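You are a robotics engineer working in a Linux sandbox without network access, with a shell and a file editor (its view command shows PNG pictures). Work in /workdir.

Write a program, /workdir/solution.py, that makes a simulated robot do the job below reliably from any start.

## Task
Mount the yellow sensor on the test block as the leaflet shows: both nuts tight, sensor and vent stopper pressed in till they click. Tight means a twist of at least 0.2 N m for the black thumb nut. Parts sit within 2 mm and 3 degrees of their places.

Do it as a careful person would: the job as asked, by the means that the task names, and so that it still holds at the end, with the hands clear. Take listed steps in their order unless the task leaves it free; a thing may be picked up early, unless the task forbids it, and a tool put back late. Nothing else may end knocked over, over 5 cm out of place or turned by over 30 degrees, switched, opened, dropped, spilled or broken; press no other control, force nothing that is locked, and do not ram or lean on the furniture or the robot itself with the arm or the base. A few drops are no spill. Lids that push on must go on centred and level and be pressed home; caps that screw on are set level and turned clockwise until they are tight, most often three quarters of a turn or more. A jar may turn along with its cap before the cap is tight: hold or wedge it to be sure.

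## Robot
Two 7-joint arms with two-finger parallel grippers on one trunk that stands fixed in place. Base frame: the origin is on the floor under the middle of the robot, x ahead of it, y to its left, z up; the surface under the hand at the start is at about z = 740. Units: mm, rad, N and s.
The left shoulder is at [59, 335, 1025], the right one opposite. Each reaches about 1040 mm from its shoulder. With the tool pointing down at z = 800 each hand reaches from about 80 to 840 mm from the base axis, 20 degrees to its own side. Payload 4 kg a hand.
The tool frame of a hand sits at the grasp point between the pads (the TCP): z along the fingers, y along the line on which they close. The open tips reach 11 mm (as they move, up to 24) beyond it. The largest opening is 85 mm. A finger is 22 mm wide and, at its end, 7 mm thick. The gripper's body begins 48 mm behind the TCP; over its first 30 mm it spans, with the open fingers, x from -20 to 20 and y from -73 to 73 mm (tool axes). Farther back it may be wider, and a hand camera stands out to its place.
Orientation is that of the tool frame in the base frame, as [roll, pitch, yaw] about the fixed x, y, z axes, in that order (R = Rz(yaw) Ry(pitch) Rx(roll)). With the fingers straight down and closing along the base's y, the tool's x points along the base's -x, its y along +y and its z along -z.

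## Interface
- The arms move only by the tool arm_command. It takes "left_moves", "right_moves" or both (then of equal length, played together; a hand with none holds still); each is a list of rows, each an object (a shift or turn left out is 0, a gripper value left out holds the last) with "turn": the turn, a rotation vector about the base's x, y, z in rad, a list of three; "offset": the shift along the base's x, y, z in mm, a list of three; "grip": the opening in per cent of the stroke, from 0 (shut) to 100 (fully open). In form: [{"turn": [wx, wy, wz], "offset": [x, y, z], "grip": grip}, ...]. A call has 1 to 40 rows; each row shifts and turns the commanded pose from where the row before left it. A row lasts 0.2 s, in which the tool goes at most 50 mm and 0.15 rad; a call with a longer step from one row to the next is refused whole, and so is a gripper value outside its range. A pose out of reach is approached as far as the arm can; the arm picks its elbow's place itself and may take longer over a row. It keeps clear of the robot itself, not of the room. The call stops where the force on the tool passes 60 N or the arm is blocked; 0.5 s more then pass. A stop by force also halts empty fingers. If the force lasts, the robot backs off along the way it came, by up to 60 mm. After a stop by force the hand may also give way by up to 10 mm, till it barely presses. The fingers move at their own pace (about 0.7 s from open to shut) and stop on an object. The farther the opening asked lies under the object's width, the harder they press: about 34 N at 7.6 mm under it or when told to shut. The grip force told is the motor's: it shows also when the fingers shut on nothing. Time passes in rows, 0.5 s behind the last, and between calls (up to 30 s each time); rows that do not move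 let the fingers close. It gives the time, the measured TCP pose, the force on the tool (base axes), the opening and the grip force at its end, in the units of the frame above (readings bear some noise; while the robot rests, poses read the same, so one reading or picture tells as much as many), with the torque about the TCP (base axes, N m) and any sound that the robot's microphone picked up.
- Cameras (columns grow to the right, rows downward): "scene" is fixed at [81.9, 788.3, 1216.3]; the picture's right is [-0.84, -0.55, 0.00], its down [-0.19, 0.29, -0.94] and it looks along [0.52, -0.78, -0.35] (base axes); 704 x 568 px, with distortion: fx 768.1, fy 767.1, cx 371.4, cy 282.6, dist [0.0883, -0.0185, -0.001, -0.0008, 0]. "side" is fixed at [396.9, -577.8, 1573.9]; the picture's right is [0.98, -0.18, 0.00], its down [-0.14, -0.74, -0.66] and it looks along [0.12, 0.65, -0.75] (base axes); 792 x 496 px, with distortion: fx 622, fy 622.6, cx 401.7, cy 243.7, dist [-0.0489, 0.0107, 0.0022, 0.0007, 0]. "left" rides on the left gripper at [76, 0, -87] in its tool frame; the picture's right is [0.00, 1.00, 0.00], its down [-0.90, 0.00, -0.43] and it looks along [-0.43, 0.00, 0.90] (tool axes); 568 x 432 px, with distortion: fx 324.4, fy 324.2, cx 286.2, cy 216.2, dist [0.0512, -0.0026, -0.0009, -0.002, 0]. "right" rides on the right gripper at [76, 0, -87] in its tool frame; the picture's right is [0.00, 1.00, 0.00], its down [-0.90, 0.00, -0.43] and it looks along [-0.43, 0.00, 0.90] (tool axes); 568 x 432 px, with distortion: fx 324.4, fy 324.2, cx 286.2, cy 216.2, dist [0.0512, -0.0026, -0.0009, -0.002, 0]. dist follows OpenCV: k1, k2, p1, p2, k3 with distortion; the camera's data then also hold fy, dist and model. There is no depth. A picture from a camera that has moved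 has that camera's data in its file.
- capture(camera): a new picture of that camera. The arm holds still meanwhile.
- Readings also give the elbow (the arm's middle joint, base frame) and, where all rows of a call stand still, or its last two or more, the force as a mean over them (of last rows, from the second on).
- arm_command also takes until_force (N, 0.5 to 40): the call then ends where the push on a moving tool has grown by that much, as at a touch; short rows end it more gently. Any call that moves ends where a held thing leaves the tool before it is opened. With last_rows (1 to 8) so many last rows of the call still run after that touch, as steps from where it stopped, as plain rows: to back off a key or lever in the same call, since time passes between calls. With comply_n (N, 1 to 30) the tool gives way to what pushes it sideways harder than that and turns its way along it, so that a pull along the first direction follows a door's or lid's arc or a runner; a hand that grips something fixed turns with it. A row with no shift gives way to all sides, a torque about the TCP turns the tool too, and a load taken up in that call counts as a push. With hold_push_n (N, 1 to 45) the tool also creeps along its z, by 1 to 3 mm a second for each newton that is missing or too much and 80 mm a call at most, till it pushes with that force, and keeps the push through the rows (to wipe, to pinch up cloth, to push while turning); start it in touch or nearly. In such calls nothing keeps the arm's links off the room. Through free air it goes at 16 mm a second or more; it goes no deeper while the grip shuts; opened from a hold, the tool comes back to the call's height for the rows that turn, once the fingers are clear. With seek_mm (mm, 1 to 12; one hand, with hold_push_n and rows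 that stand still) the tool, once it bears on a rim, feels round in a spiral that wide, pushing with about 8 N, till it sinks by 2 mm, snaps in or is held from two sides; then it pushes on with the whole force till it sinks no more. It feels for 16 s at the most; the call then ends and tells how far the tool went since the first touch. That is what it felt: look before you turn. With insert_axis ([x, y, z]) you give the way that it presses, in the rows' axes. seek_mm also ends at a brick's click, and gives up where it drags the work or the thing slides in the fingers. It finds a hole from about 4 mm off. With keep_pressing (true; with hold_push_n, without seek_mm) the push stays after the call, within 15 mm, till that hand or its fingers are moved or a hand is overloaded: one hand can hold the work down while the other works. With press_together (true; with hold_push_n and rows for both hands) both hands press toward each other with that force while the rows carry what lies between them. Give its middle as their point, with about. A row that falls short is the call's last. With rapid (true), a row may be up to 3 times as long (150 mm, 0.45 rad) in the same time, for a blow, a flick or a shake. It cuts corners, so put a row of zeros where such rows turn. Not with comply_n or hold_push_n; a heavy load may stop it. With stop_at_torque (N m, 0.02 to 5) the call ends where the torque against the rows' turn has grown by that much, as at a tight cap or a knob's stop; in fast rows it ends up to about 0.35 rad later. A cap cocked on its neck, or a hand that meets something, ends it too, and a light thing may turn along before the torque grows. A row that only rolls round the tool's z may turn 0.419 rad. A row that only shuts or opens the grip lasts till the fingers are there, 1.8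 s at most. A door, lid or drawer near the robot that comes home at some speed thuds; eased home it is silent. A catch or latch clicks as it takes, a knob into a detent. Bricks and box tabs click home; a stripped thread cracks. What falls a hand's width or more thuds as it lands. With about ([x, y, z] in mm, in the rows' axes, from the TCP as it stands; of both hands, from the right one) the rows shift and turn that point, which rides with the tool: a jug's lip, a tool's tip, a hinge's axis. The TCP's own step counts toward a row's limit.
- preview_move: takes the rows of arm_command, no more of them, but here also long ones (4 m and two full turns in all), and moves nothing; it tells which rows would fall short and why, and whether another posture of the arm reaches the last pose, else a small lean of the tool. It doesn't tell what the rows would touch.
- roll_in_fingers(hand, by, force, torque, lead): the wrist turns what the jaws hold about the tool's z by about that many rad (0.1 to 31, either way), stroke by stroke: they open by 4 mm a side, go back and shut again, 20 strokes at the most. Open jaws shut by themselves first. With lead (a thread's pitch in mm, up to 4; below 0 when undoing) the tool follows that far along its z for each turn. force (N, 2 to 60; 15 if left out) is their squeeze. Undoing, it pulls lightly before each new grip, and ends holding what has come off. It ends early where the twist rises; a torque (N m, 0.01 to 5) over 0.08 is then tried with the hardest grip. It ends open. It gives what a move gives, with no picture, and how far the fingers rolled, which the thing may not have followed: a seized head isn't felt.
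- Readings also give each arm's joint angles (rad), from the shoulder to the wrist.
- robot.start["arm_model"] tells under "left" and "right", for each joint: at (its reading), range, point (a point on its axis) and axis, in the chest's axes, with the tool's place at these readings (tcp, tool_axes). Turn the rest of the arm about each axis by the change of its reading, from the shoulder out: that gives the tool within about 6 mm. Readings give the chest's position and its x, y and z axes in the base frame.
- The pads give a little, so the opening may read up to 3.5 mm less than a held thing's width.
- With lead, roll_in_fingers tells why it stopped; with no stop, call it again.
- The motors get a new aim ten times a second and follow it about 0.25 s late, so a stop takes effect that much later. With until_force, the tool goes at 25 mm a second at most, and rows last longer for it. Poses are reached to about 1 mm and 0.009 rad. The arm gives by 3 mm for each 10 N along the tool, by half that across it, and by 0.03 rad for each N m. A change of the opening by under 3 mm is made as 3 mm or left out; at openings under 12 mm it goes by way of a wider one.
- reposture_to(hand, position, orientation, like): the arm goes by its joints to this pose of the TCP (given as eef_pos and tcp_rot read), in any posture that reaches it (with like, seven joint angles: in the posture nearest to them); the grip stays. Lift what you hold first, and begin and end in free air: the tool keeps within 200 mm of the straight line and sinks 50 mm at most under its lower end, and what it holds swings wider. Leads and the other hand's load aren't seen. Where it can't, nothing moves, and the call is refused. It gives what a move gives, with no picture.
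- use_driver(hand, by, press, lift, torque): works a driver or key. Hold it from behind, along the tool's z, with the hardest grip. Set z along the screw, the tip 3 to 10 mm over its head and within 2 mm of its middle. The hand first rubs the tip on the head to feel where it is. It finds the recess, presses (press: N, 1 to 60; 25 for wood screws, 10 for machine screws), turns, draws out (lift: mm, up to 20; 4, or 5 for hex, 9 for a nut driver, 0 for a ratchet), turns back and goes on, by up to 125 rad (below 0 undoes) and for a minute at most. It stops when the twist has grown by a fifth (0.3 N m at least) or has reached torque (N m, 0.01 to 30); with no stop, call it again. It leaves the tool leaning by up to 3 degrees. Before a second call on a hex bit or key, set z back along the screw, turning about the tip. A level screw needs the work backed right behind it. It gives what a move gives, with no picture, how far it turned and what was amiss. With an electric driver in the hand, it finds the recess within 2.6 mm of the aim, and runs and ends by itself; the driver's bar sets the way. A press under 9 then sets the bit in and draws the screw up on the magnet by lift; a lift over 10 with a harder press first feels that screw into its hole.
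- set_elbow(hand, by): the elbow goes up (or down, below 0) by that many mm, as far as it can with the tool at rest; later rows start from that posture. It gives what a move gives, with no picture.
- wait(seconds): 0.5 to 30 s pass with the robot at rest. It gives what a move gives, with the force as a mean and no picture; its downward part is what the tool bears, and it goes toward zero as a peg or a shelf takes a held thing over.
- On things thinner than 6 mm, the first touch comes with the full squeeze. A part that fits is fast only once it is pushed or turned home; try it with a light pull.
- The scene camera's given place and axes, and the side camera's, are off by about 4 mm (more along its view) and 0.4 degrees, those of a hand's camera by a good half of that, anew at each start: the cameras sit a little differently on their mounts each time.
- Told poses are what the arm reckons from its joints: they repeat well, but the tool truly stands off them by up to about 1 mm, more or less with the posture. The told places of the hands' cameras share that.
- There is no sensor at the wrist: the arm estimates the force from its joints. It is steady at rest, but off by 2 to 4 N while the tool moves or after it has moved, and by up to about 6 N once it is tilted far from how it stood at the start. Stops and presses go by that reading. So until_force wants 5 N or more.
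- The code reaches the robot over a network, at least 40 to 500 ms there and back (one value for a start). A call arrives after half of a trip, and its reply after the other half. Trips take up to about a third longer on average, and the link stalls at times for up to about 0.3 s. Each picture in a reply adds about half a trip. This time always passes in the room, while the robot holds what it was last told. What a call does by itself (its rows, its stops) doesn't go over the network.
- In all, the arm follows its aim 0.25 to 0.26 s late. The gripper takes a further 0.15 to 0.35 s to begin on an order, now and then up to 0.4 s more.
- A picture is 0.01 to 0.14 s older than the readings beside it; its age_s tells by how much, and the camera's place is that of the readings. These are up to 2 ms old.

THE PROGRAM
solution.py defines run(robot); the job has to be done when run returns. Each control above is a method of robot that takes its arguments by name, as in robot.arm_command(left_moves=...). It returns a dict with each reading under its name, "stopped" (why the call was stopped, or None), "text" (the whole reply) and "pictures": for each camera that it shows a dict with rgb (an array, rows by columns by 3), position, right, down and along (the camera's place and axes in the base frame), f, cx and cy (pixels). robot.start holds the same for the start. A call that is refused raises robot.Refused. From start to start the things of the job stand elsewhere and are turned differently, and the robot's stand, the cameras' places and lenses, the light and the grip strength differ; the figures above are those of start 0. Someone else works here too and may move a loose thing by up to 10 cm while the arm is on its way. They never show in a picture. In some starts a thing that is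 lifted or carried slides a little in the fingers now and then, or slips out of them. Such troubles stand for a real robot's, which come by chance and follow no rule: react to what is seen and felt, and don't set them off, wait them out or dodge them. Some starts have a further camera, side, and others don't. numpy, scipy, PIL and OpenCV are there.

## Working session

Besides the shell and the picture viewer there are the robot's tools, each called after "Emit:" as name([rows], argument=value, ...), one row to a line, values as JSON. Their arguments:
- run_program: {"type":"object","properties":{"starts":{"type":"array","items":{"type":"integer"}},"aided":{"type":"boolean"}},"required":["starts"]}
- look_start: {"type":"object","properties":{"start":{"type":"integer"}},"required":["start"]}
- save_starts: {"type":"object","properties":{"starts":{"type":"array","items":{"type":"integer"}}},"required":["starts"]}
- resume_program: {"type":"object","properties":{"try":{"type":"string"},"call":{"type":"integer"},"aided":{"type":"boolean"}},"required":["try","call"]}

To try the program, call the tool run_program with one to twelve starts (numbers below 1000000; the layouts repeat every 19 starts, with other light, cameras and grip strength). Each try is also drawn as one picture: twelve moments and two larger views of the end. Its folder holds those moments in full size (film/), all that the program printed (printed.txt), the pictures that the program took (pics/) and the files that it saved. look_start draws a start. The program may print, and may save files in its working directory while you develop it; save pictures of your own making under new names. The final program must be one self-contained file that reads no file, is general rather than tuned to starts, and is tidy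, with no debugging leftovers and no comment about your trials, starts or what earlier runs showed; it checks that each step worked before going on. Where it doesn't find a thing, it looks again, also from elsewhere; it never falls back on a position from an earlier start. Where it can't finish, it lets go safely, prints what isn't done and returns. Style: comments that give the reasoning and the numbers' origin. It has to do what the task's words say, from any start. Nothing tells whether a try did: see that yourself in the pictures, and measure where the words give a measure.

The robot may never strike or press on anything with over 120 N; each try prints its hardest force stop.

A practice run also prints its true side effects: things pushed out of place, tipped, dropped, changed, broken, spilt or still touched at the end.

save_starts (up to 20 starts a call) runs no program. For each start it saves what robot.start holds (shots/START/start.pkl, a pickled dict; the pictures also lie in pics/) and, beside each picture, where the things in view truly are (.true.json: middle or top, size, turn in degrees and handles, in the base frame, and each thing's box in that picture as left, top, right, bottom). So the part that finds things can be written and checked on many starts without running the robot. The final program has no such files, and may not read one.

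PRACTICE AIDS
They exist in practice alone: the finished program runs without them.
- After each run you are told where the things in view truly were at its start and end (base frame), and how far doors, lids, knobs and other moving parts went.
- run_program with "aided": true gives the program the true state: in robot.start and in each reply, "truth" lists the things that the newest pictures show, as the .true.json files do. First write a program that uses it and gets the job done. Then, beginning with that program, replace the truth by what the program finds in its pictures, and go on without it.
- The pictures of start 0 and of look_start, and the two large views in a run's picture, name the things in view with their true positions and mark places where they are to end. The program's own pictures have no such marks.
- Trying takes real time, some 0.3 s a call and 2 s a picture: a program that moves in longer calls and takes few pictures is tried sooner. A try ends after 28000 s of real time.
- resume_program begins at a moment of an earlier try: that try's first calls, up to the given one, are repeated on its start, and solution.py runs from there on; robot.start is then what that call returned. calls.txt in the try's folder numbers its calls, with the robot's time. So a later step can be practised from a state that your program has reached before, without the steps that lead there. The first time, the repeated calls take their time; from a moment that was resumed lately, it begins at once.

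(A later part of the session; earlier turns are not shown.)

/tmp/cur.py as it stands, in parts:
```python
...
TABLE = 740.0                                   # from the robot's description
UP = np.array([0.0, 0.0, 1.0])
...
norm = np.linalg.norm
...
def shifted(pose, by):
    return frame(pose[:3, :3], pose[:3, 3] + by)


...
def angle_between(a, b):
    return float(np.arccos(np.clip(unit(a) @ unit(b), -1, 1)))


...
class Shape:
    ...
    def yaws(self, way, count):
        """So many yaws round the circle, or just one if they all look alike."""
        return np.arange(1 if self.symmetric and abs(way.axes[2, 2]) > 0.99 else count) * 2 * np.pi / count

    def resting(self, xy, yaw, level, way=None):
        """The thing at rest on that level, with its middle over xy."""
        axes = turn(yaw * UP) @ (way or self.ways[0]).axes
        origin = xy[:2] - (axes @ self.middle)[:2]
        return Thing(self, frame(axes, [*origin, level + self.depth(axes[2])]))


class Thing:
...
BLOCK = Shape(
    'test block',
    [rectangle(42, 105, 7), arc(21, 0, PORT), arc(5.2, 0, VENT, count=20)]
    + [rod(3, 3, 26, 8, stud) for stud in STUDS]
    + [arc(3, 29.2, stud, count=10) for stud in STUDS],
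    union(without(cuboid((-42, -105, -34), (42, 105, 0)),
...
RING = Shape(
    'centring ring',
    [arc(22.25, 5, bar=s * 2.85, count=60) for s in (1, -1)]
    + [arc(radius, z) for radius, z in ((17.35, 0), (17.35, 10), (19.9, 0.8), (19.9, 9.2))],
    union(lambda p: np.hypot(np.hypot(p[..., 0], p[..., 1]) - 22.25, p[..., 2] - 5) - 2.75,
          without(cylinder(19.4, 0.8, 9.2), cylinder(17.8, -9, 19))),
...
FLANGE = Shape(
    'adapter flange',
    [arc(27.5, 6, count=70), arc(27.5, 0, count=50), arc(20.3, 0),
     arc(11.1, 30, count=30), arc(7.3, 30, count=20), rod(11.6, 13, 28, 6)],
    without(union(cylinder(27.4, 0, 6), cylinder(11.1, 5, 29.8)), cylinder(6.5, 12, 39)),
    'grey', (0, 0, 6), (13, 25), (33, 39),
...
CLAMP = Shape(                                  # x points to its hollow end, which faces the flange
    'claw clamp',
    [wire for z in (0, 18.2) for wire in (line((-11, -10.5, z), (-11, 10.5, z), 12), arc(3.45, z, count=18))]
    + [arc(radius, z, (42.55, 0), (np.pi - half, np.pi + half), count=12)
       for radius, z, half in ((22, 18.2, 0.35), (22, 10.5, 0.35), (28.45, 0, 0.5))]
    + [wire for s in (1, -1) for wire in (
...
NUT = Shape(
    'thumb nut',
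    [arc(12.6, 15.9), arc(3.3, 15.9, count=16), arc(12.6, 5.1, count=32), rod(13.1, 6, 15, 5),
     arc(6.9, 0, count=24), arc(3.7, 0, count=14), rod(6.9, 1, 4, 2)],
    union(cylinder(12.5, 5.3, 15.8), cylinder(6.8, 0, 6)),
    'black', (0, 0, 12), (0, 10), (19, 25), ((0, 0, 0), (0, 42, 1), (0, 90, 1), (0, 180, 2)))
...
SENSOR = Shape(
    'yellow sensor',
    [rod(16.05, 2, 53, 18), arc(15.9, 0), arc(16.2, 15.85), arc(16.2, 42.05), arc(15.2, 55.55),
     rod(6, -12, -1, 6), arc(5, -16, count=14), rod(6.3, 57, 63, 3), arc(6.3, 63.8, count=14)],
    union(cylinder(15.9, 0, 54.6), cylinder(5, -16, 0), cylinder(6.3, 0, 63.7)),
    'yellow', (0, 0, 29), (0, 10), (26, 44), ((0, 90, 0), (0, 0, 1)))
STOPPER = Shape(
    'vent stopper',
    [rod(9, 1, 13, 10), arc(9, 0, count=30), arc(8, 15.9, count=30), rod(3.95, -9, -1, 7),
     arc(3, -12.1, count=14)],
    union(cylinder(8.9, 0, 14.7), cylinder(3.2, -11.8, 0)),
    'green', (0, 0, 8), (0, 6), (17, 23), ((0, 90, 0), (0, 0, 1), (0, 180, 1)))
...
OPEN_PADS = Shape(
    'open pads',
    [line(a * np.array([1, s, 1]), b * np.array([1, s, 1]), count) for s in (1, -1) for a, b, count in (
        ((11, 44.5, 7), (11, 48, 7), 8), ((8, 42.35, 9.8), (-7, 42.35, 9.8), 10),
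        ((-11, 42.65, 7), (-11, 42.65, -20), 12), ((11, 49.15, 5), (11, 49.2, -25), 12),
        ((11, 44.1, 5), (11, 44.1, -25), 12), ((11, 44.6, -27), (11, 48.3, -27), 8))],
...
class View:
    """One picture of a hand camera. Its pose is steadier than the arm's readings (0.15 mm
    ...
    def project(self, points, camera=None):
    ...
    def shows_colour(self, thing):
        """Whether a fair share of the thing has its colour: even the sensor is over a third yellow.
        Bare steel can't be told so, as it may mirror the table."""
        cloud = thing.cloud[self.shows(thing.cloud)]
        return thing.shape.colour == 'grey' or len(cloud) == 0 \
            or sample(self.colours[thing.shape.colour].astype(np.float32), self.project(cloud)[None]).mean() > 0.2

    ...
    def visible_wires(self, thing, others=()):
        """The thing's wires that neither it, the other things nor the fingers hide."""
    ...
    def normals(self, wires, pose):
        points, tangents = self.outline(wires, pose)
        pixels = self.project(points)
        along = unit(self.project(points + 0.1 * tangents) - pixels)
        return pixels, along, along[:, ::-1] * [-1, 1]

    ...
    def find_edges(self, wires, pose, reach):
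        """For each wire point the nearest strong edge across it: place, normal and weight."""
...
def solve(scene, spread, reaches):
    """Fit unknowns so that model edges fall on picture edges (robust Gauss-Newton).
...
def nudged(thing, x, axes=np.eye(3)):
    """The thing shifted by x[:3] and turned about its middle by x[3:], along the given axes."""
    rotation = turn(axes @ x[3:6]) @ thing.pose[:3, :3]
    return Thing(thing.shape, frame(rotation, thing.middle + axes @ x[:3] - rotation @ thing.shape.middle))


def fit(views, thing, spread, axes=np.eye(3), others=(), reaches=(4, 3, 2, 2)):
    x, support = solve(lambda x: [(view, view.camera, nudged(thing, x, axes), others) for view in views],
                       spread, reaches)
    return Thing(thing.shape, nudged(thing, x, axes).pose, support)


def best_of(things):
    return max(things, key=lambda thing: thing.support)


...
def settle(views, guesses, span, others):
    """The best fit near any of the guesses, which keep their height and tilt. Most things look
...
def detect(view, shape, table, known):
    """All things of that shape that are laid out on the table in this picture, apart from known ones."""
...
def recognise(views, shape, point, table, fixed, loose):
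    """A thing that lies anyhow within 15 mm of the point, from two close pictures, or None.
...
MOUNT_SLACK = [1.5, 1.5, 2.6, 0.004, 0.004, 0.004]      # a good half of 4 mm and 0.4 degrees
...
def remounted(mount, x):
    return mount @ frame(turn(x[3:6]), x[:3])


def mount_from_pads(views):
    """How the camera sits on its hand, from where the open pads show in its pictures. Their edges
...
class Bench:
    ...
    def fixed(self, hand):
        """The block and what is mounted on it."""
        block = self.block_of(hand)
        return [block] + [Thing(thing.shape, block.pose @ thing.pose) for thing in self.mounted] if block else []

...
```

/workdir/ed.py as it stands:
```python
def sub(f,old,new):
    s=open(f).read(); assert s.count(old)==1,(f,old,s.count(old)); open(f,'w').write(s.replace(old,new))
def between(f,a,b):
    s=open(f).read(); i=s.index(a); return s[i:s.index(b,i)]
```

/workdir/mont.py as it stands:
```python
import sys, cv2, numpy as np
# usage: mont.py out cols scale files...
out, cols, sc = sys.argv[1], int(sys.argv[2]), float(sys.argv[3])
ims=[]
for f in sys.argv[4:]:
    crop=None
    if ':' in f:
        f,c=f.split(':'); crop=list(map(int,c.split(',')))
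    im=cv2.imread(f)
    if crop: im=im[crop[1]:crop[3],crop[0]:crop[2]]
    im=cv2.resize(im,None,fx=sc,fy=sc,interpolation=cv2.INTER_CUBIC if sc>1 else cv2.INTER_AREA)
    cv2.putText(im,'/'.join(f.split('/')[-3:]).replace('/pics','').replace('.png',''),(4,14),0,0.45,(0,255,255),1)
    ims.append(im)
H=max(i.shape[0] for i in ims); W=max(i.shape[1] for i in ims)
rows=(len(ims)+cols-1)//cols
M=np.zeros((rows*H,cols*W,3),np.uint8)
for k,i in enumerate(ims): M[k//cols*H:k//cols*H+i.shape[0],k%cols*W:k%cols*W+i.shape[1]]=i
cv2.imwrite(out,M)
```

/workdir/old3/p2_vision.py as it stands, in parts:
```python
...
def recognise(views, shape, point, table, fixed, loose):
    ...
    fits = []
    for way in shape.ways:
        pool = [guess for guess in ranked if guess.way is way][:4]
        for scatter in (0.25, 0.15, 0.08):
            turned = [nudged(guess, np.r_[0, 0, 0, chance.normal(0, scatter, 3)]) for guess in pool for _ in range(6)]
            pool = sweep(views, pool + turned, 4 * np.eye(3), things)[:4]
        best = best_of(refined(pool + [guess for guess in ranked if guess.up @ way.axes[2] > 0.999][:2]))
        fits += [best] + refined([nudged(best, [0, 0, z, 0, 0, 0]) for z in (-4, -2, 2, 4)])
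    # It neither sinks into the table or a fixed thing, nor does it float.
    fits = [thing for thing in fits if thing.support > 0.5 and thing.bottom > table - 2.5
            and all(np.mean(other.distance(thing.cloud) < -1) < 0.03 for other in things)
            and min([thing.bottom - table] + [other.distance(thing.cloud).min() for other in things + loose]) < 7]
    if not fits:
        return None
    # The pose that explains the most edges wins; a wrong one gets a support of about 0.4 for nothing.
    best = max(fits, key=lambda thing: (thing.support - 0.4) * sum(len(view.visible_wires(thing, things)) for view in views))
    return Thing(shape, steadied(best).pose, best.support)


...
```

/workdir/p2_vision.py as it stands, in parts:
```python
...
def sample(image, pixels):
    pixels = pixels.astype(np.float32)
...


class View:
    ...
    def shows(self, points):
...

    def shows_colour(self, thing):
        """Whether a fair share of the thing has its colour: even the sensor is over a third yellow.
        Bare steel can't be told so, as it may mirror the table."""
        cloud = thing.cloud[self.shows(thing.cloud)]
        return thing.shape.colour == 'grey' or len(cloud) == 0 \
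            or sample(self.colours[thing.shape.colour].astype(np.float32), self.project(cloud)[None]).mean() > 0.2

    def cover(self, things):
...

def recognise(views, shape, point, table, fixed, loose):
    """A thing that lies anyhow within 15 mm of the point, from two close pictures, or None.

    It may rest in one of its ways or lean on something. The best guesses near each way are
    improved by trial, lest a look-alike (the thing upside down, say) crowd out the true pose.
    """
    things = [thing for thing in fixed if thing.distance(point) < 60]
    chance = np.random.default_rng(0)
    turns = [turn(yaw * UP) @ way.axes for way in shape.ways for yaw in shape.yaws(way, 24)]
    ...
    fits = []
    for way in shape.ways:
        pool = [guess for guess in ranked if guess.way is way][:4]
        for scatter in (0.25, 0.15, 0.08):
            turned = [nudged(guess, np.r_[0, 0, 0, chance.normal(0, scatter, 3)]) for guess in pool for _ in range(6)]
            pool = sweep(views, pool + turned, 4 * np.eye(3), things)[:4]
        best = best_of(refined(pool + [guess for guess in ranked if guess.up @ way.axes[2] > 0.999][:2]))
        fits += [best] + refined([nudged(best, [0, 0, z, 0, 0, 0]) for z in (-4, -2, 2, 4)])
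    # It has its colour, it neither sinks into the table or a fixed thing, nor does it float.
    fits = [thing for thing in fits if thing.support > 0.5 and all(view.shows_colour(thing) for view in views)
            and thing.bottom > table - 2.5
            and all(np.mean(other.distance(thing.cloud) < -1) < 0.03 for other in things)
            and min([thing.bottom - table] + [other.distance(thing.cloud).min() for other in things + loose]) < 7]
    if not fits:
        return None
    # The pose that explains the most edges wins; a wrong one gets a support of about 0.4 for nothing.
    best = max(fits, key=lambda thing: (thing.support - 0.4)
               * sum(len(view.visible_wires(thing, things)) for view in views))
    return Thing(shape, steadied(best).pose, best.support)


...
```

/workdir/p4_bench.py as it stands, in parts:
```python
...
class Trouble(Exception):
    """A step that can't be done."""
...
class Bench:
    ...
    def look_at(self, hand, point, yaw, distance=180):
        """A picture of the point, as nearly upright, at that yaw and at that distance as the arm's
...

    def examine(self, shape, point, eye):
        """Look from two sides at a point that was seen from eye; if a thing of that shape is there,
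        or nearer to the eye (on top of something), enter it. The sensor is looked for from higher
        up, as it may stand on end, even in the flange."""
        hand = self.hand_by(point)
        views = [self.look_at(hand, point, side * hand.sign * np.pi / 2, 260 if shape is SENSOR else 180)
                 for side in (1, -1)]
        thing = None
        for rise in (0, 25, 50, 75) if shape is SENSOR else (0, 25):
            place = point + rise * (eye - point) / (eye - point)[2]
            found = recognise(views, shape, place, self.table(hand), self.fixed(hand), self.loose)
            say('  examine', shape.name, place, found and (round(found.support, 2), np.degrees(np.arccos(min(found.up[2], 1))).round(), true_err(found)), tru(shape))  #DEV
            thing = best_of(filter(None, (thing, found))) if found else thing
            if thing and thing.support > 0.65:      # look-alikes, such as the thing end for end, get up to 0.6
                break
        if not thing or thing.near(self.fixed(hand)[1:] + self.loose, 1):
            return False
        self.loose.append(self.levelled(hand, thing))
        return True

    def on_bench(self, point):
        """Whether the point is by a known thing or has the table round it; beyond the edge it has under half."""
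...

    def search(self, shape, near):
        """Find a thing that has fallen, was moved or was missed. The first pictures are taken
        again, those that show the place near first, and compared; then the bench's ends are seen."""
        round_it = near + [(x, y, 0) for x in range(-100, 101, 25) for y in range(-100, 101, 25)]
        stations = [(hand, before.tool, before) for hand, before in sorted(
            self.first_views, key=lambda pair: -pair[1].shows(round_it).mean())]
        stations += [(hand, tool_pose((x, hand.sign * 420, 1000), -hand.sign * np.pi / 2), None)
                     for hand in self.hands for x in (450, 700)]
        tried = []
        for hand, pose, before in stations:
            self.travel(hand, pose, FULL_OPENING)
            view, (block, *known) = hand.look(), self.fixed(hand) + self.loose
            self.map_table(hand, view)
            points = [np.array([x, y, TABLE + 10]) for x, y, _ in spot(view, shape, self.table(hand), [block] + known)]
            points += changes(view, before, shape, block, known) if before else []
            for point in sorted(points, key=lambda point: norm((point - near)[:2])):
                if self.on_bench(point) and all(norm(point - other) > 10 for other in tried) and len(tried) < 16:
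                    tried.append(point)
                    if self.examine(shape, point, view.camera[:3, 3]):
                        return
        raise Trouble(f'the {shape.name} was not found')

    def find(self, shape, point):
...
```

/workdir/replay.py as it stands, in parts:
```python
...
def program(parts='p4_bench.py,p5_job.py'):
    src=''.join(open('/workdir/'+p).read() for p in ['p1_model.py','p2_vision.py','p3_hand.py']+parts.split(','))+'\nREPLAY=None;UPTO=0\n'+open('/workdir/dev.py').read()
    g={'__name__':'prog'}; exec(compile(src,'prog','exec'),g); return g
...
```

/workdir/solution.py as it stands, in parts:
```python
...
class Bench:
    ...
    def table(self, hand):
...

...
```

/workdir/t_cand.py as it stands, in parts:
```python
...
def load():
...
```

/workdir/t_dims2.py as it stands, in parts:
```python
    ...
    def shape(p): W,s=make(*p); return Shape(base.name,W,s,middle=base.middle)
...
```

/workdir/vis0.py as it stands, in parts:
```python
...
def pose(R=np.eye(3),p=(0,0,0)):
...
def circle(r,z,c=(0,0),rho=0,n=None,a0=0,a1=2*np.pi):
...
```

View /workdir/v/m.png

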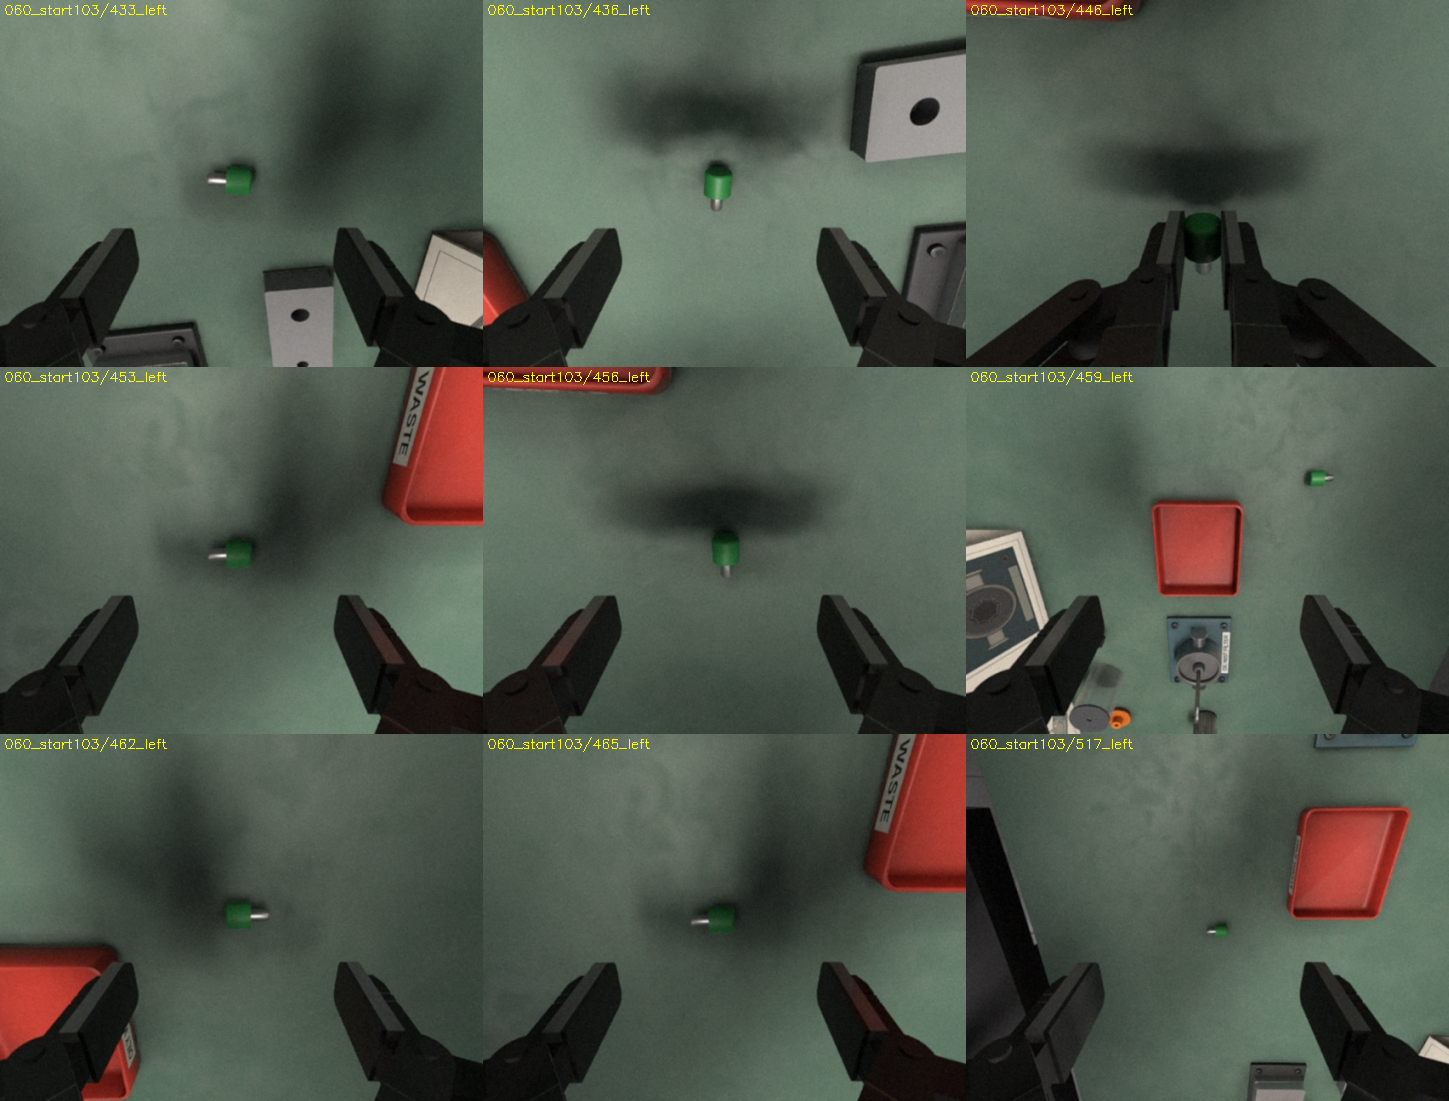

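```bash
cd /workdir; cat dev.py; cat runs/060_start103/pics/453_left.json; ls runs/060_start103/pics/*left.png | head -20; P=runs/060_start103/pics;  python3 - <<'E'
import json,glob
for f in sorted(glob.glob('runs/060_start103/pics/*left.json')):
    n=int(f.split('/')[-1][:3])
    if n<100:
        j=json.load(open(f)); print(f.split('/')[-1], [round(x) for x in j['position']], [round(x,2) for x in j['along']])
E
```

```text
# ---- development hook (not part of the final program)
import pickle as _pk, time as _tm, os as _os
np.set_printoptions(suppress=True, precision=2, linewidth=170)
class _Rec:
    def __init__(s, robot, replay=None, upto=0):
        s._r, s.log, s.replay, s.upto = robot, [], replay, upto
        s.Refused = robot.Refused
        s.start = _unpack(replay[0][2]) if replay else robot.start
        s.log.append(('start', {}, _pack(s.start))); s.n = 0; s.last = s.start
    def __getattr__(s, name):
        def call(**k):
            s.n += 1
            if s.replay and s.n <= s.upto:
                assert s.replay[s.n][0] == name, (s.n, name, s.replay[s.n][0])
                r = _unpack(s.replay[s.n][2])
            else:
                r = getattr(s._r, name)(**k)
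            s.log.append((name, k, _pack(r))); s.last = r
            return r
        return call
def _pack(r):
    r = dict(r)
    r['pictures'] = {c: dict(p, rgb=cv2.imencode('.png', p['rgb'])[1]) for c, p in r.get('pictures', {}).items()}
    return r
def _unpack(r):
    r = dict(r)
    r['pictures'] = {c: dict(p, rgb=cv2.imdecode(p['rgb'], 1)) for c, p in r.get('pictures', {}).items()}
    return r
def say(*a):
    if REC.n >= REC.upto:
        print(f'[{REC.n}]', *a, file=open('trace.txt', 'a'))
        if str(a[0]).strip()[:4].isupper(): print(f'[{REC.n}]', *a)
def tru(shape):
    return ' '.join('(%.0f,%.0f,%.0f y%.0f t%.0f)' % (*t['centre'], t['yaw'], t['tilt']) for t in REC.last.get('truth', []) if shape.name in t['name'])
def true_err(thing):
    c = apply(thing.pose, {RING: (0, 0, 5), FLANGE: (0, 0, 15), CLAMP: (5.75, 0, 9), NUT: (0, 0, 8), SENSOR: (0, 0, 24), STOPPER: (0, 0, 2)}[thing.shape])
    e = [c - t['centre'] for t in REC.last.get('truth', []) if thing.shape.name in t['name']]
    return min(e, key=norm).round(1) if e else None
_run = run
def run(robot):
    global REC
    cv2.setNumThreads(1)
    REC = _Rec(robot, _pk.load(open(REPLAY, 'rb')) if REPLAY else None, UPTO)
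    t0 = _tm.process_time()
    try:
        _run(REC)
    finally:
        _pk.dump(REC.log, open('log.pkl', 'wb'))
        print('cpu', round(_tm.process_time() - t0), 'calls', REC.n)
{"position": [469.9, 397.0, 913.6], "right": [1.0, 0.0017, 0.0002], "down": [0.0014, -0.9013, 0.4332], "along": [0.0009, -0.4332, -0.9013], "f": 324.4, "cx": 286.2, "cy": 216.2, "fy": 324.2, "dist": [0.0512, -0.0026, -0.0009, -0.002, 0], "model": "radial", "age_s": 0.032}runs/060_start103/pics/000_left.png
runs/060_start103/pics/006_left.png
runs/060_start103/pics/009_left.png
runs/060_start103/pics/013_left.png
runs/060_start103/pics/049_left.png
runs/060_start103/pics/053_left.png
runs/060_start103/pics/056_left.png
runs/060_start103/pics/060_left.png
runs/060_start103/pics/064_left.png
runs/060_start103/pics/075_left.png
runs/060_start103/pics/087_left.png
runs/060_start103/pics/091_left.png
runs/060_start103/pics/101_left.png
runs/060_start103/pics/104_left.png
runs/060_start103/pics/108_left.png
runs/060_start103/pics/111_left.png
runs/060_start103/pics/114_left.png
runs/060_start103/pics/120_left.png
runs/060_start103/pics/401_left.png
runs/060_start103/pics/405_left.png
000_left.json [357, 157, 1192] [0.43, -0.0, -0.9]
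006_left.json [601, 253, 1088] [0.0, 0.43, -0.9]
009_left.json [600, 74, 1088] [0.0, 0.43, -0.9]
013_left.json [600, -106, 1088] [0.0, 0.43, -0.9]
049_left.json [528, -43, 985] [0.24, -0.2, -0.95]
053_left.json [419, -87, 980] [0.62, 0.01, -0.79]
056_left.json [539, -221, 944] [0.18, 0.61, -0.77]
060_left.json [563, -88, 1035] [0.06, 0.0, -1.0]
064_left.json [688, 128, 912] [-0.3, -0.3, -0.9]
075_left.json [646, -34, 897] [-0.38, -0.21, -0.9]
087_left.json [649, -34, 942] [-0.37, -0.21, -0.9]
091_left.json [470, -74, 912] [-0.43, -0.01, -0.91]
```

```bash
cd /workdir; cat > t_103.py <<'E'
import json,sys,types
from replay import *
g=program(); globals().update(g)
g['say']=lambda *a:print(*a)
P='runs/060_start103/pics/'
def pic(n):
    j=json.load(open(P+'%03d_left.json'%n)); j['rgb']=cv2.imread(P+'%03d_left.png'%n)[...,::-1].copy(); return j
V=lambda n,m=np.eye(4),o=85:View(pic(n),o,m)
vs=[V(n) for n in (6,9,13)]
m=mount_from_pads(vs); print(m[:3,3])
for v in vs: v.camera=v.told@m
blocks=[b for v in vs for b in detect(v,BLOCK,TABLE,[])]
views=[V(n,m) for n in (49,53,56,60)]
block=best_of(settle([view],[best_of(blocks)],8,()) for view in views)
def scene(x):
    cameras = [view.told @ remounted(m, x) for view in views]
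    return [(view, camera, Thing(OPEN_PADS, view.tool), ()) for view, camera in zip(views, cameras)] \
        + [(view, shifted(camera, error), nudged(block, x[6:12]), ()) for view, camera, error in zip(views, cameras, x[12:].reshape(-1, 3))]
x, support = solve(scene, MOUNT_SLACK + [3, 3, 3, 0.002, 0.002, 0.02] + [0.2] * 3 * len(views), (6, 4, 3, 2, 2))
m=remounted(m,x); block=nudged(block,x[6:12]); print(support,m[:3,3],block.middle)
for ns,xy in (((433,436),(687,183)),((453,456),(470,320)),((462,465),(470,319))):
    views=[V(n,m) for n in ns]
    guesses=[STOPPER.resting(np.array(xy,float),a,block.bottom) for a in STOPPER.yaws(STOPPER.ways[0],48)]
    f=settle(views,guesses,9,())
    print(ns,f.support,f.middle,[round(fit([v],f,[1e-3]*6).support,2) for v in views],[round(fit([v],f,[2,2,0.1,.001,.001,.1]).support,2) for v in views], [v.shows_colour(f) for v in views])
    r=recognise(views,STOPPER,np.r_[xy,750.],block.bottom,[block],[])
    print('  recognise',r and (r.support,r.middle,r.up))
    for n,v in zip(ns,views):
        w=v.visible_wires(f); px,_,_=v.normals(w,f.pose); e,_,t=v.find_edges(w,f.pose,2)
        c=v.project(f.middle).astype(int); S=8
        im=cv2.resize(v.rgb[c[1]-35:c[1]+45,c[0]-45:c[0]+45][...,::-1].astype(np.uint8),None,fx=S,fy=S,interpolation=cv2.INTER_CUBIC)
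        for p,q,tt in zip(px,e,t):
            cv2.circle(im,tuple((((p-c+[45,35])+.5)*S).astype(int)),2,(0,0,255),-1)
            cv2.circle(im,tuple((((q-c+[45,35])+.5)*S).astype(int)),2,(255,255,0) if tt>.5 else (255,0,255),-1)
        cv2.imwrite(f'v/s{n}.png',im)
E
python3 t_103.py; python3 mont.py v/m.png 3 0.7 v/s433.png v/s453.png v/s462.png v/s436.png v/s456.png v/s465.png
```

```text
[ 2.84 -0.1   2.63]
0.888906359585812 [2.76 0.05 2.58] [580.89 -86.18 776.15]
  flip vent stopper 0.61 0.49
(433, 436) 0.6124260725119459 [687.51 179.7  751.13] [0.52, 0.72] [0.58, 0.75] [np.True_, np.True_]
  recognise (0.6080917510954815, array([687.48, 179.69, 750.8 ]), array([-1.,  0.,  0.]))
  flip vent stopper 0.49 0.4
(453, 456) 0.49488728723234493 [470.71 316.76 751.11] [0.45, 0.54] [0.46, 0.58] [np.True_, np.True_]
  recognise (0.5282531236680496, array([470.64, 316.68, 750.16]), array([-1., -0.,  0.]))
  flip vent stopper 0.42 0.3
(462, 465) 0.42125342510604474 [470.83 316.65 751.15] [0.45, 0.39] [0.49, 0.43] [np.True_, np.True_]
  recognise None
```

View /workdir/v/m.png

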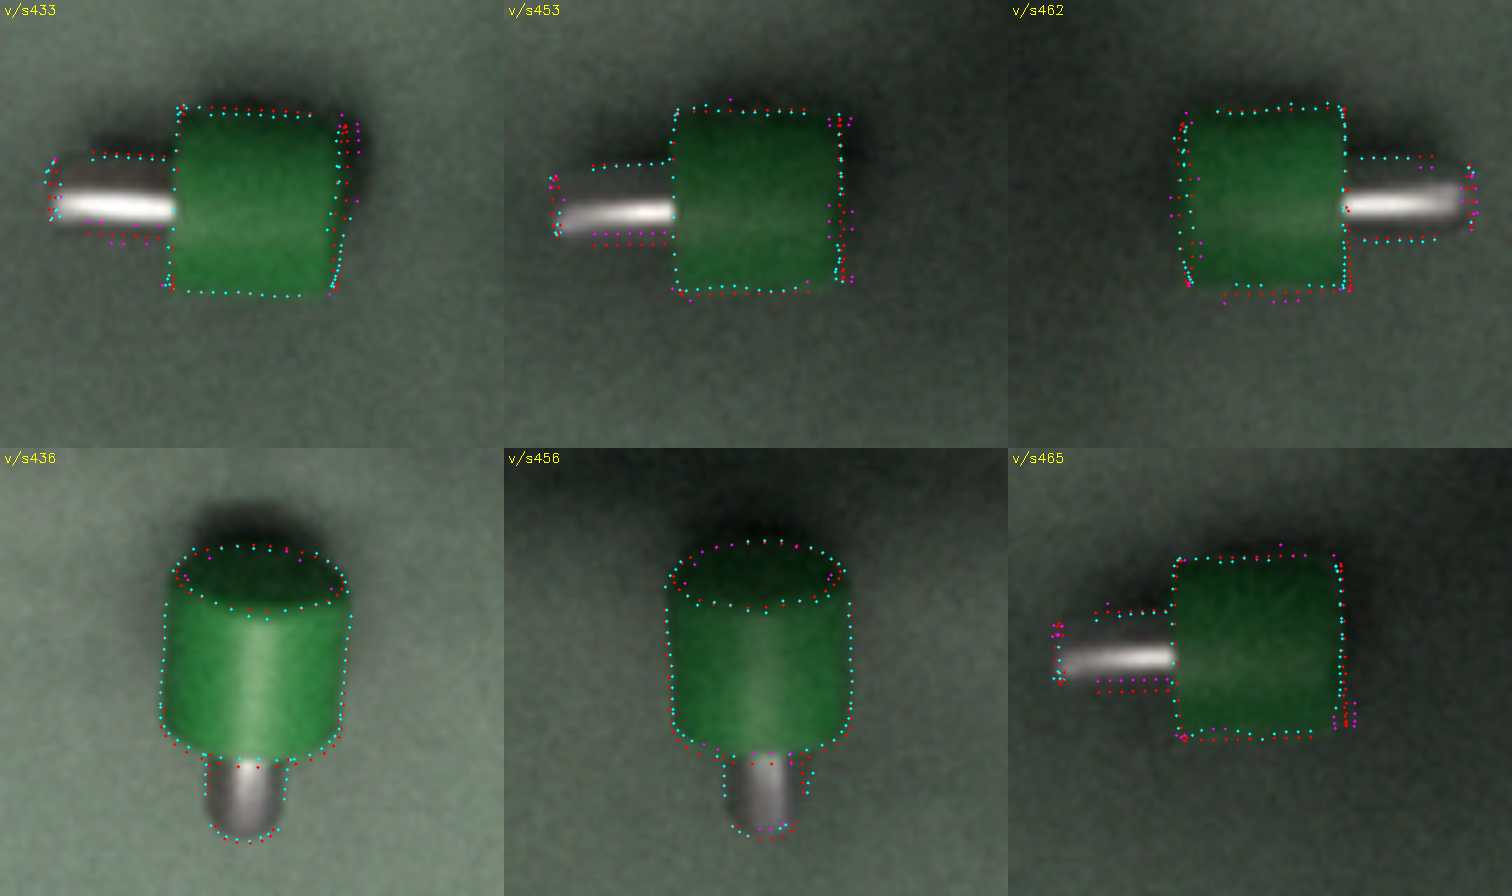

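```bash
cd /workdir; python3 - <<'E'
import glob,re,collections,numpy as np
d=collections.defaultdict(list); s=collections.defaultdict(list); ex=collections.defaultdict(list)
for f in sorted(glob.glob('runs/*/trace.txt')):
    if int(f[5:8])<35: continue
    for l in open(f):
        m=re.match(r'\[\d+\] (centring ring|adapter flange|claw clamp|thumb nut|yellow sensor|vent stopper) (left|right) [\d.]+ \[.*?\] ([\d.]+) err',l)
        if m: d[m[1]].append(float(m[3]))
        m=re.match(r'\[\d+\]   sits ([\d.]+) ',l)
        if m: s['sits'].append(float(m[1]))
        m=re.match(r'\[\d+\]   examine ([a-z ]+) \[.*?\] \(([\d.]+)',l)
        if m: ex[m[1]].append(float(m[2]))
for n,D in (('check',d),('sits',s),('examine',ex)):
  for k,v in D.items(): print(n,k,len(v),np.sort(v)[:12],np.median(v))
E
ls runs | cut -c1-3 | sort | uniq -c | tail -30 | tr '\n' ' '; cat t_exam.py | head -60; ls obs | head; cat t_ex4.py
```

```text
check centring ring 65 [0.51 0.66 0.68 0.68 0.68 0.68 0.69 0.69 0.69 0.69 0.69 0.69] 0.71
check adapter flange 63 [0.51 0.51 0.51 0.51 0.63 0.65 0.67 0.67 0.69 0.71 0.72 0.72] 0.8
check claw clamp 101 [0.69 0.76 0.79 0.8  0.8  0.8  0.81 0.81 0.81 0.82 0.82 0.83] 0.88
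check thumb nut 110 [0.54 0.58 0.6  0.61 0.62 0.63 0.64 0.64 0.64 0.65 0.65 0.65] 0.77
check yellow sensor 36 [0.64 0.65 0.66 0.67 0.67 0.68 0.68 0.68 0.68 0.69 0.69 0.69] 0.71
check vent stopper 42 [0.51 0.52 0.53 0.54 0.54 0.54 0.55 0.55 0.56 0.57 0.57 0.57] 0.615
sits sits 375 [0.16 0.18 0.18 0.2  0.22 0.23 0.24 0.29 0.29 0.31 0.31 0.37] 0.79
examine adapter flange 62 [0.51 0.52 0.52 0.52 0.52 0.53 0.53 0.53 0.53 0.53 0.53 0.53] 0.575
examine claw clamp 32 [0.59 0.72 0.73 0.76 0.76 0.77 0.79 0.79 0.79 0.8  0.81 0.82] 0.845
examine centring ring 35 [0.69 0.69 0.7  0.7  0.71 0.71 0.71 0.71 0.71 0.71 0.72 0.72] 0.73
examine thumb nut 73 [0.5  0.52 0.57 0.57 0.58 0.58 0.6  0.6  0.61 0.61 0.64 0.64] 0.71
examine vent stopper 36 [0.53 0.53 0.54 0.54 0.55 0.55 0.57 0.57 0.58 0.58 0.58 0.61] 0.64
examine yellow sensor 14 [0.66 0.69 0.7  0.71 0.72 0.72 0.73 0.73 0.73 0.74 0.75 0.75] 0.73
      3 030       1 031       6 032       1 033       1 034       3 035       3 036       1 037       1 038       6 039       1 040       6 041       1 042       6 043       1 044       1 045       1 046       1 047       1 048       1 049       1 050       1 051       6 052      12 053       1 054       2 056       2 057       2 058       6 059      10 060 # re-run the examine steps of logged runs offline: t_exam.py RUN:CALL (call of the second picture) ...
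from replay import *
import numpy as np,time,re
g=program('p4_bench.py,p5_job.py,x_slip.py'); globals().update({k:v for k,v in g.items() if not k.startswith('__')})
class Stop(Exception): pass
g['mysay']=lambda *a: print(g['REC'].n,*a) if 'examine' in a[0] else None
for a in sys.argv[1:]:
    run,n=a.split(':'); _S.update({'left': None, 'done': set(), 'rng': None}); t=time.time()
    replay(g,run,int(n)); print(run,round(time.time()-t))
015_start0.pkl
015_start1.pkl
015_start2.pkl
016_start10.pkl
016_start11.pkl
016_start12.pkl
016_start3.pkl
016_start4.pkl
016_start5.pkl
016_start6.pkl
from replay import *
import numpy as np,cv2
g=program(); globals().update({k:v for k,v in g.items() if not k.startswith('__')})
SH={s.name:s for s in (RING,FLANGE,CLAMP,NUT,SENSOR,STOPPER,BLOCK)}
rows=[]
for f in ('obs/ex_a.pkl','obs/ex_b.pkl'):
  for d in pickle.load(open(f,'rb')):
    if d['support']<0.61 and (d['shape']=='adapter flange' or (d['run'],d['n'])==('039_start33',242)):
        views=[View(dict(p,rgb=cv2.imdecode(p['rgb'],1)),o,e) for p,o,e in d['pics']]; t=Thing(SH[d['shape']],d['pose']); r=[]
        for v in views:
            im=cv2.resize(np.clip(v.rgb[...,::-1]*1.3,0,255).astype(np.uint8),None,fx=2,fy=2)
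            for p in v.project(v.outline(v.visible_wires(t),t.pose)[0]): cv2.circle(im,tuple((2*p).round().astype(int).tolist()),1,(0,0,255),-1)
            c=(2*v.project(t.middle)).astype(int).clip(140,700); r.append(cv2.resize(im[c[1]-140:c[1]+140,c[0]-140:c[0]+140],(280,280)))
        rows.append(np.vstack(r)); print(d['run'],d['n'],d['support'],d['err'],np.degrees(np.arccos(t.up[2])))
cv2.imwrite('v/a.png',np.hstack([rows[k] for k in (0,1,2,3,-1)]))
```

```bash
cd /workdir; mkdir -p old5; cp p?_*.py old5/; cp solution.py old5/solution_final.py
python3 - <<'E'
from ed import sub
sub('p2_vision.py','''    def shows_colour(self, thing):
        """Whether a fair share of the thing has its colour: even the sensor is over a third yellow.
        Bare steel can't be told so, as it may mirror the table."""
        cloud = thing.cloud[self.shows(thing.cloud)]
        return thing.shape.colour == 'grey' or len(cloud) == 0 \\
            or sample(self.colours[thing.shape.colour].astype(np.float32), self.project(cloud)[None]).mean() > 0.2
''','''    def colour_share(self, thing):
        """The share of the thing that has its colour. Bare steel can't be told so, as it may mirror the table."""
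        cloud = thing.cloud[self.shows(thing.cloud)]
        if thing.shape.colour == 'grey' or len(cloud) == 0:
            return 1.0
        return sample(self.colours[thing.shape.colour].astype(np.float32), self.project(cloud)[None]).mean()
''')
sub('p2_vision.py','''def recognise(views''','''def credible(views, thing):
    """Whether the pictures bear this fit out; even the sensor is over a third yellow. The stopper
    is green on green: in the hand's shadow its edges get only 0.4, but its colour fills its head,
    which is over four fifths of it."""
    share = min(view.colour_share(thing) for view in views)
    return share > 0.2 and thing.support > (0.35 if thing.shape is STOPPER and share > 0.75 else 0.5)


def recognise(views''')
sub('p2_vision.py','''    # It has its colour, it neither sinks into the table or a fixed thing, nor does it float.
    fits = [thing for thing in fits if thing.support > 0.5 and all(view.shows_colour(thing) for view in views)
            and thing.bottom > table - 2.5
''','''    # It neither sinks into the table or a fixed thing, nor does it float.
    fits = [thing for thing in fits if credible(views, thing) and thing.bottom > table - 2.5
''')
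sub('p2_vision.py','''    # The pose that explains the most edges wins; a wrong one gets a support of about 0.4 for nothing.
    best = max(fits, key=lambda thing: (thing.support - 0.4)
''','''    # The pose that explains the most edges wins. A wrong one gets a support of about 0.4 for
    # nothing, and less where all edges are faint.
    for_nothing = min(0.4, best_of(fits).support - 0.1)
    best = max(fits, key=lambda thing: (thing.support - for_nothing)
''')
E
grep -n shows_colour p?_*.py; sed -i 's/v.shows_colour(f)/round(float(v.colour_share(f)),2)/' t_103.py; python3 t_103.py; nproc
cat > t_faint.py <<'E'
from replay import *
import numpy as np,cv2,multiprocessing as mp
g=program(); globals().update({k:v for k,v in g.items() if not k.startswith('__')})
cv2.setNumThreads(1); g['say']=lambda *a:None
D=[d for f in ('obs/ex_a.pkl','obs/ex_b.pkl') for d in pickle.load(open(f,'rb')) if d['shape']=='vent stopper']
print(len(D),D[0].keys(),[ (k,type(v)) for k,v in D[0].items()])
E
python3 t_faint.py
```

```text
[ 2.84 -0.1   2.63]
0.888906359585812 [2.76 0.05 2.58] [580.89 -86.18 776.15]
  flip vent stopper 0.61 0.49
(433, 436) 0.6124260725119459 [687.51 179.7  751.13] [0.52, 0.72] [0.58, 0.75] [0.89, 0.89]
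  recognise (0.6080917510954815, array([687.48, 179.69, 750.8 ]), array([-1.,  0.,  0.]))
  flip vent stopper 0.49 0.4
(453, 456) 0.49488728723234493 [470.71 316.76 751.11] [0.45, 0.54] [0.46, 0.58] [0.89, 0.89]
  recognise (0.5282531236680496, array([470.64, 316.68, 750.16]), array([-1., -0.,  0.]))
  flip vent stopper 0.42 0.3
(462, 465) 0.42125342510604474 [470.83 316.65 751.15] [0.45, 0.39] [0.49, 0.43] [0.82, 0.91]
  recognise (0.4420355525198774, array([470.65, 317.39, 748.97]), array([-1., -0.,  0.]))
2
4 dict_keys(['run', 'n', 'shape', 'pics', 'pose', 'support', 'err', 'fixed']) [('run', <class 'str'>), ('n', <class 'int'>), ('shape', <class 'str'>), ('pics', <class 'list'>), ('pose', <class 'numpy.ndarray'>), ('support', <class 'float'>), ('err', <class 'numpy.float64'>), ('fixed', <class 'list'>)]
```

```bash
cd /workdir; cat > t_faint.py <<'E'
from replay import *
import numpy as np,cv2,json,multiprocessing as mp
g=program(); globals().update({k:v for k,v in g.items() if not k.startswith('__')})
cv2.setNumThreads(1); g['say']=lambda *a:None
SH={s.name:s for s in (RING,FLANGE,CLAMP,NUT,SENSOR,STOPPER,BLOCK)}
cases=[]
for d in [d for f in ('obs/ex_a.pkl','obs/ex_b.pkl') for d in pickle.load(open(f,'rb')) if d['shape']=='vent stopper']:
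    cases.append((d['run'],[(dict(p,rgb=cv2.imdecode(p['rgb'],1)),o,e) for p,o,e in d['pics']],Thing(STOPPER,d['pose']),[Thing(SH[n],p) for n,p in d['fixed']]))
src=open('t_103.py').read().split('for ns,xy in')[0].split("g['say']")[1].split('\n',1)[1]
exec(src)
for ns,xy in (((453,456),(470,320)),((462,465),(470,319))):
    vs=[V(n,m) for n in ns]
    cases.append((str(ns),[(pic(n),85,m) for n in ns],recognise(vs,STOPPER,np.r_[xy,750.],block.bottom,[block],[]),[block]))
def one(a):
    k,dark,off=a; name,pics,true,fixed=cases[k]; r=np.random.default_rng(1)
    views=[View(dict(p,rgb=np.clip(p['rgb']*dark+r.normal(0,1.5*(dark<1),p['rgb'].shape),0,255).astype(np.uint8)),o,e) for p,o,e in pics]
    f=recognise(views,STOPPER,true.middle+off,fixed[0].bottom,fixed,[])
    return name,dark,off,f and (round(f.support,2),round(norm(f.middle-true.middle),1),round(np.degrees(angle_between(f.pose[:3,2],true.pose[:3,2]))))
jobs=[(k,dark,np.array(off)) for k in range(len(cases)) for dark,off in ((1,(0,0,0)),(0.7,(3,3,0)),(0.5,(-3,3,0)),(1,(22,0,0)),(1,(-22,0,0)),(1,(0,22,0)),(1,(0,-27,0)),(1,(28,0,0)),(1,(0,0,25)))]
with mp.Pool(2) as p:
    for r in p.imap(one,jobs): print(*r,flush=True)
E
time python3 t_faint.py
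```

```text
[ 2.84 -0.1   2.63]
0.888906359585812 [2.76 0.05 2.58] [580.89 -86.18 776.15]
041_start35 1 [0 0 0] (0.64, np.float64(0.1), 0)
041_start35 0.7 [3 3 0] (0.57, np.float64(0.1), 0)
041_start35 0.5 [-3  3  0] (0.49, np.float64(0.1), 0)
041_start35 1 [22  0  0] None
041_start35 1 [-22   0   0] (0.65, np.float64(0.0), 0)
041_start35 1 [ 0 22  0] None
041_start35 1 [  0 -27   0] None
041_start35 1 [28  0  0] None
041_start35 1 [ 0  0 25] (0.63, np.float64(0.1), 0)
041_start35 1 [0 0 0] (0.64, np.float64(0.1), 0)
041_start35 0.7 [3 3 0] (0.57, np.float64(0.1), 0)
041_start35 0.5 [-3  3  0] (0.49, np.float64(0.0), 0)
041_start35 1 [22  0  0] None
041_start35 1 [-22   0   0] (0.64, np.float64(0.0), 0)
041_start35 1 [ 0 22  0] None
041_start35 1 [  0 -27   0] None
041_start35 1 [28  0  0] None
041_start35 1 [ 0  0 25] (0.63, np.float64(0.1), 0)
032_start19 1 [0 0 0] (0.74, np.float64(0.0), 0)
032_start19 0.7 [3 3 0] (0.7, np.float64(0.0), 0)
032_start19 0.5 [-3  3  0] (0.63, np.float64(0.0), 0)
032_start19 1 [22  0  0] None
032_start19 1 [-22   0   0] (0.74, np.float64(0.0), 0)
032_start19 1 [ 0 22  0] (0.73, np.float64(0.0), 0)
032_start19 1 [  0 -27   0] (0.74, np.float64(0.0), 0)
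032_start19 1 [28  0  0] None
032_start19 1 [ 0  0 25] (0.74, np.float64(0.0), 0)
032_start20 1 [0 0 0] (0.69, np.float64(0.0), 0)
032_start20 0.7 [3 3 0] (0.63, np.float64(0.0), 0)
032_start20 0.5 [-3  3  0] (0.55, np.float64(0.0), 0)
032_start20 1 [22  0  0] None
032_start20 1 [-22   0   0] None
032_start20 1 [ 0 22  0] (0.69, np.float64(0.0), 0)
032_start20 1 [  0 -27   0] None
032_start20 1 [28  0  0] None
032_start20 1 [ 0  0 25] (0.69, np.float64(0.0), 0)
(453, 456) 1 [0 0 0] (0.53, np.float64(0.0), 0)
(453, 456) 0.7 [3 3 0] (0.47, np.float64(0.8), 2)
(453, 456) 0.5 [-3  3  0] (0.4, np.float64(0.5), 1)
(453, 456) 1 [22  0  0] (0.47, np.float64(1.2), 13)
(453, 456) 1 [-22   0   0] None
(453, 456) 1 [ 0 22  0] None
(453, 456) 1 [  0 -27   0] None
(453, 456) 1 [28  0  0] (0.41, np.float64(2.9), 24)
(453, 456) 1 [ 0  0 25] (0.52, np.float64(0.6), 1)
(462, 465) 1 [0 0 0] (0.43, np.float64(0.9), 2)
(462, 465) 0.7 [3 3 0] (0.38, np.float64(0.5), 2)
(462, 465) 0.5 [-3  3  0] None
(462, 465) 1 [22  0  0] None
(462, 465) 1 [-22   0   0] None
(462, 465) 1 [ 0 22  0] (0.44, np.float64(0.1), 0)
(462, 465) 1 [  0 -27   0] None
(462, 465) 1 [28  0  0] None
(462, 465) 1 [ 0  0 25] (0.44, np.float64(0.8), 2)
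real	1m58.888s
user	3m36.494s
sys	0m2.603s
```

```bash
cd /workdir; python3 - <<'E'
from ed import sub
sub('p4_bench.py','''    def examine(self, shape, point, eye):
''','''    def examine(self, shape, point, eye, yaw=np.pi / 2):
''')
sub('p4_bench.py','''        views = [self.look_at(hand, point, side * hand.sign * np.pi / 2, 260 if shape is SENSOR else 180)
                 for side in (1, -1)]
        thing = None
''','''        views = [self.look_at(hand, point, hand.sign * side, 260 if shape is SENSOR else 180)
                 for side in (yaw, yaw - np.pi)]
        thing, around = None, (self.table(hand), self.fixed(hand), self.loose)
''')
sub('p4_bench.py','''            found = recognise(views, shape, place, self.table(hand), self.fixed(hand), self.loose)
''','''            found = recognise(views, shape, place, *around)
            if found and norm(found.middle - place) > 15:       # beyond the sweep, its best pose may have been missed
                found = best_of([found, recognise(views, shape, found.middle, *around) or found])
''')
sub('p4_bench.py','''        again, those that show the place near first, and compared; then the bench's ends are seen."""
''','''        again, those that show the place near first, and compared; then the bench's ends are seen.
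        At last the likeliest places are examined from their other sides, where the hand's shadow
        falls differently."""
''')
sub('p4_bench.py','''                if self.on_bench(point) and all(norm(point - other) > 10 for other in tried) and len(tried) < 16:
                    tried.append(point)
                    if self.examine(shape, point, view.camera[:3, 3]):
                        return
        raise Trouble(f'the {shape.name} was not found')
''','''                if self.on_bench(point) and all(norm(point - other) > 10 for other, _ in tried) and len(tried) < 16:
                    tried.append((point, view.camera[:3, 3]))
                    if self.examine(shape, *tried[-1]):
                        return
        if not any(self.examine(shape, point, eye, np.pi) for point, eye in tried[:6] + [(near, near + UP)]):
            raise Trouble(f'the {shape.name} was not found')
''')
E
grep -n "examine(" x_*.py p?_*.py | head -20; cat x_missed.py; cat sm.py; python3 - <<'E'
import glob,re
v=[]
for f in sorted(glob.glob('runs/*/trace.txt')):
    if int(f[5:8])<35: continue
    L=open(f).read().split('\n'); cur=None
    for l in L:
        m=re.match(r'\[\d+\] (centring ring|adapter flange|claw clamp|thumb nut|yellow sensor|vent stopper) (left|right)',l)
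        if m: cur=m[1]
        m=re.match(r'\[\d+\]   sits ([\d.]+) ',l)
        if m and cur in('vent stopper','thumb nut','yellow sensor'): v.append((cur,float(m[1]),f[5:17]))
for n in ('vent stopper','thumb nut','yellow sensor'): print(n,sorted((s,f) for c,s,f in v if c==n)[:8])
E
```

```text
p4_bench.py:356:    def examine(self, shape, point, eye, yaw=np.pi / 2):
p4_bench.py:404:                    if self.examine(shape, *tried[-1]):
p4_bench.py:406:        if not any(self.examine(shape, point, eye, np.pi) for point, eye in tried[:6] + [(near, near + UP)]):
p4_bench.py:410:        if not self.examine(shape, point, point + UP):

# test of the dragging: each kind of thing counts as missed until it was dragged once
_choose, _drag, _dragged = Job.choose, Job.drag, set()
def choose(self, shape, seat, missed): return _choose(self, shape, seat, missed or shape not in _dragged)
def drag(self, plan): _dragged.add(plan.thing.shape); return _drag(self, plan)
Job.choose, Job.drag = choose, drag
import sys,re,glob
for d in sorted(glob.glob(f'runs/{sys.argv[1]}_start*'),key=lambda d:int(d.split('start')[1])):
    o=[]
    for l in open(d+'/trace.txt'):
        l=re.sub(r'\s+',' ',l).replace('[ ','[').replace(' ]',']'); w=l.split(' ')
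        v=lambda k=0:[float(x) for x in re.findall(r'\[([^\]]*)\]',l)[1+k].split()]
        if ' err ' in l: o.append(' | '+re.search(r'\] (\w+ \w+)',l).group(1).split()[1][:3]+('>' if 'stage (' in l else ''))
        elif w[1]=='centre': o.append('c%.1f'%(v()[0]**2+v()[1]**2)**.5)
        elif w[1]=='dropped': o.append('H' if float(w[3])>8 else 'fell')
        elif w[1]=='lowered': o.append('L%.0f'%v()[2])
        elif w[1]=='seek': o.append('S%.0f'%v()[2])
        elif w[1]=='sits': o.append('s(%.1f %.1f %.1f°)'%(float(w[2]),(v()[0]**2+v()[1]**2)**.5,sum(x*x for x in v(1))**.5))
        elif w[1]=='in':
            a,b,c=map(float,w[3:6]); k=max((a,''),(b-.06,'SLID'),(c-.12,'TIP'))[1]
            if k or a<.5: o.append(f'{k}{a}')
        elif w[1]=='press': o.append('p'+w[2])
        elif w[1]=='rolled': o.append('r%.0f'%float(w[2]))
        elif w[1][:4].isupper() or w[1] in('refit','examine'): o.append(w[1])
    print(d.split('start')[1],' '.join(o))
vent stopper [(0.66, '039_start36/'), (0.68, '041_start36/'), (0.75, '059_start77/'), (0.76, '036_start28/'), (0.76, '041_start32/'), (0.77, '036_start27/'), (0.77, '036_start28/'), (0.77, '039_start32/')]
thumb nut [(0.67, '036_start28/'), (0.67, '059_start92/'), (0.69, '058_start54/'), (0.7, '039_start33/'), (0.71, '058_start73/'), (0.71, '059_start83/'), (0.73, '041_start31/'), (0.73, '041_start35/')]
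yellow sensor [(0.72, '039_start33/'), (0.72, '041_start36/'), (0.73, '058_start54/'), (0.74, '041_start31/'), (0.74, '059_start80/'), (0.75, '036_start28/'), (0.75, '041_start31/'), (0.75, '041_start35/')]
```

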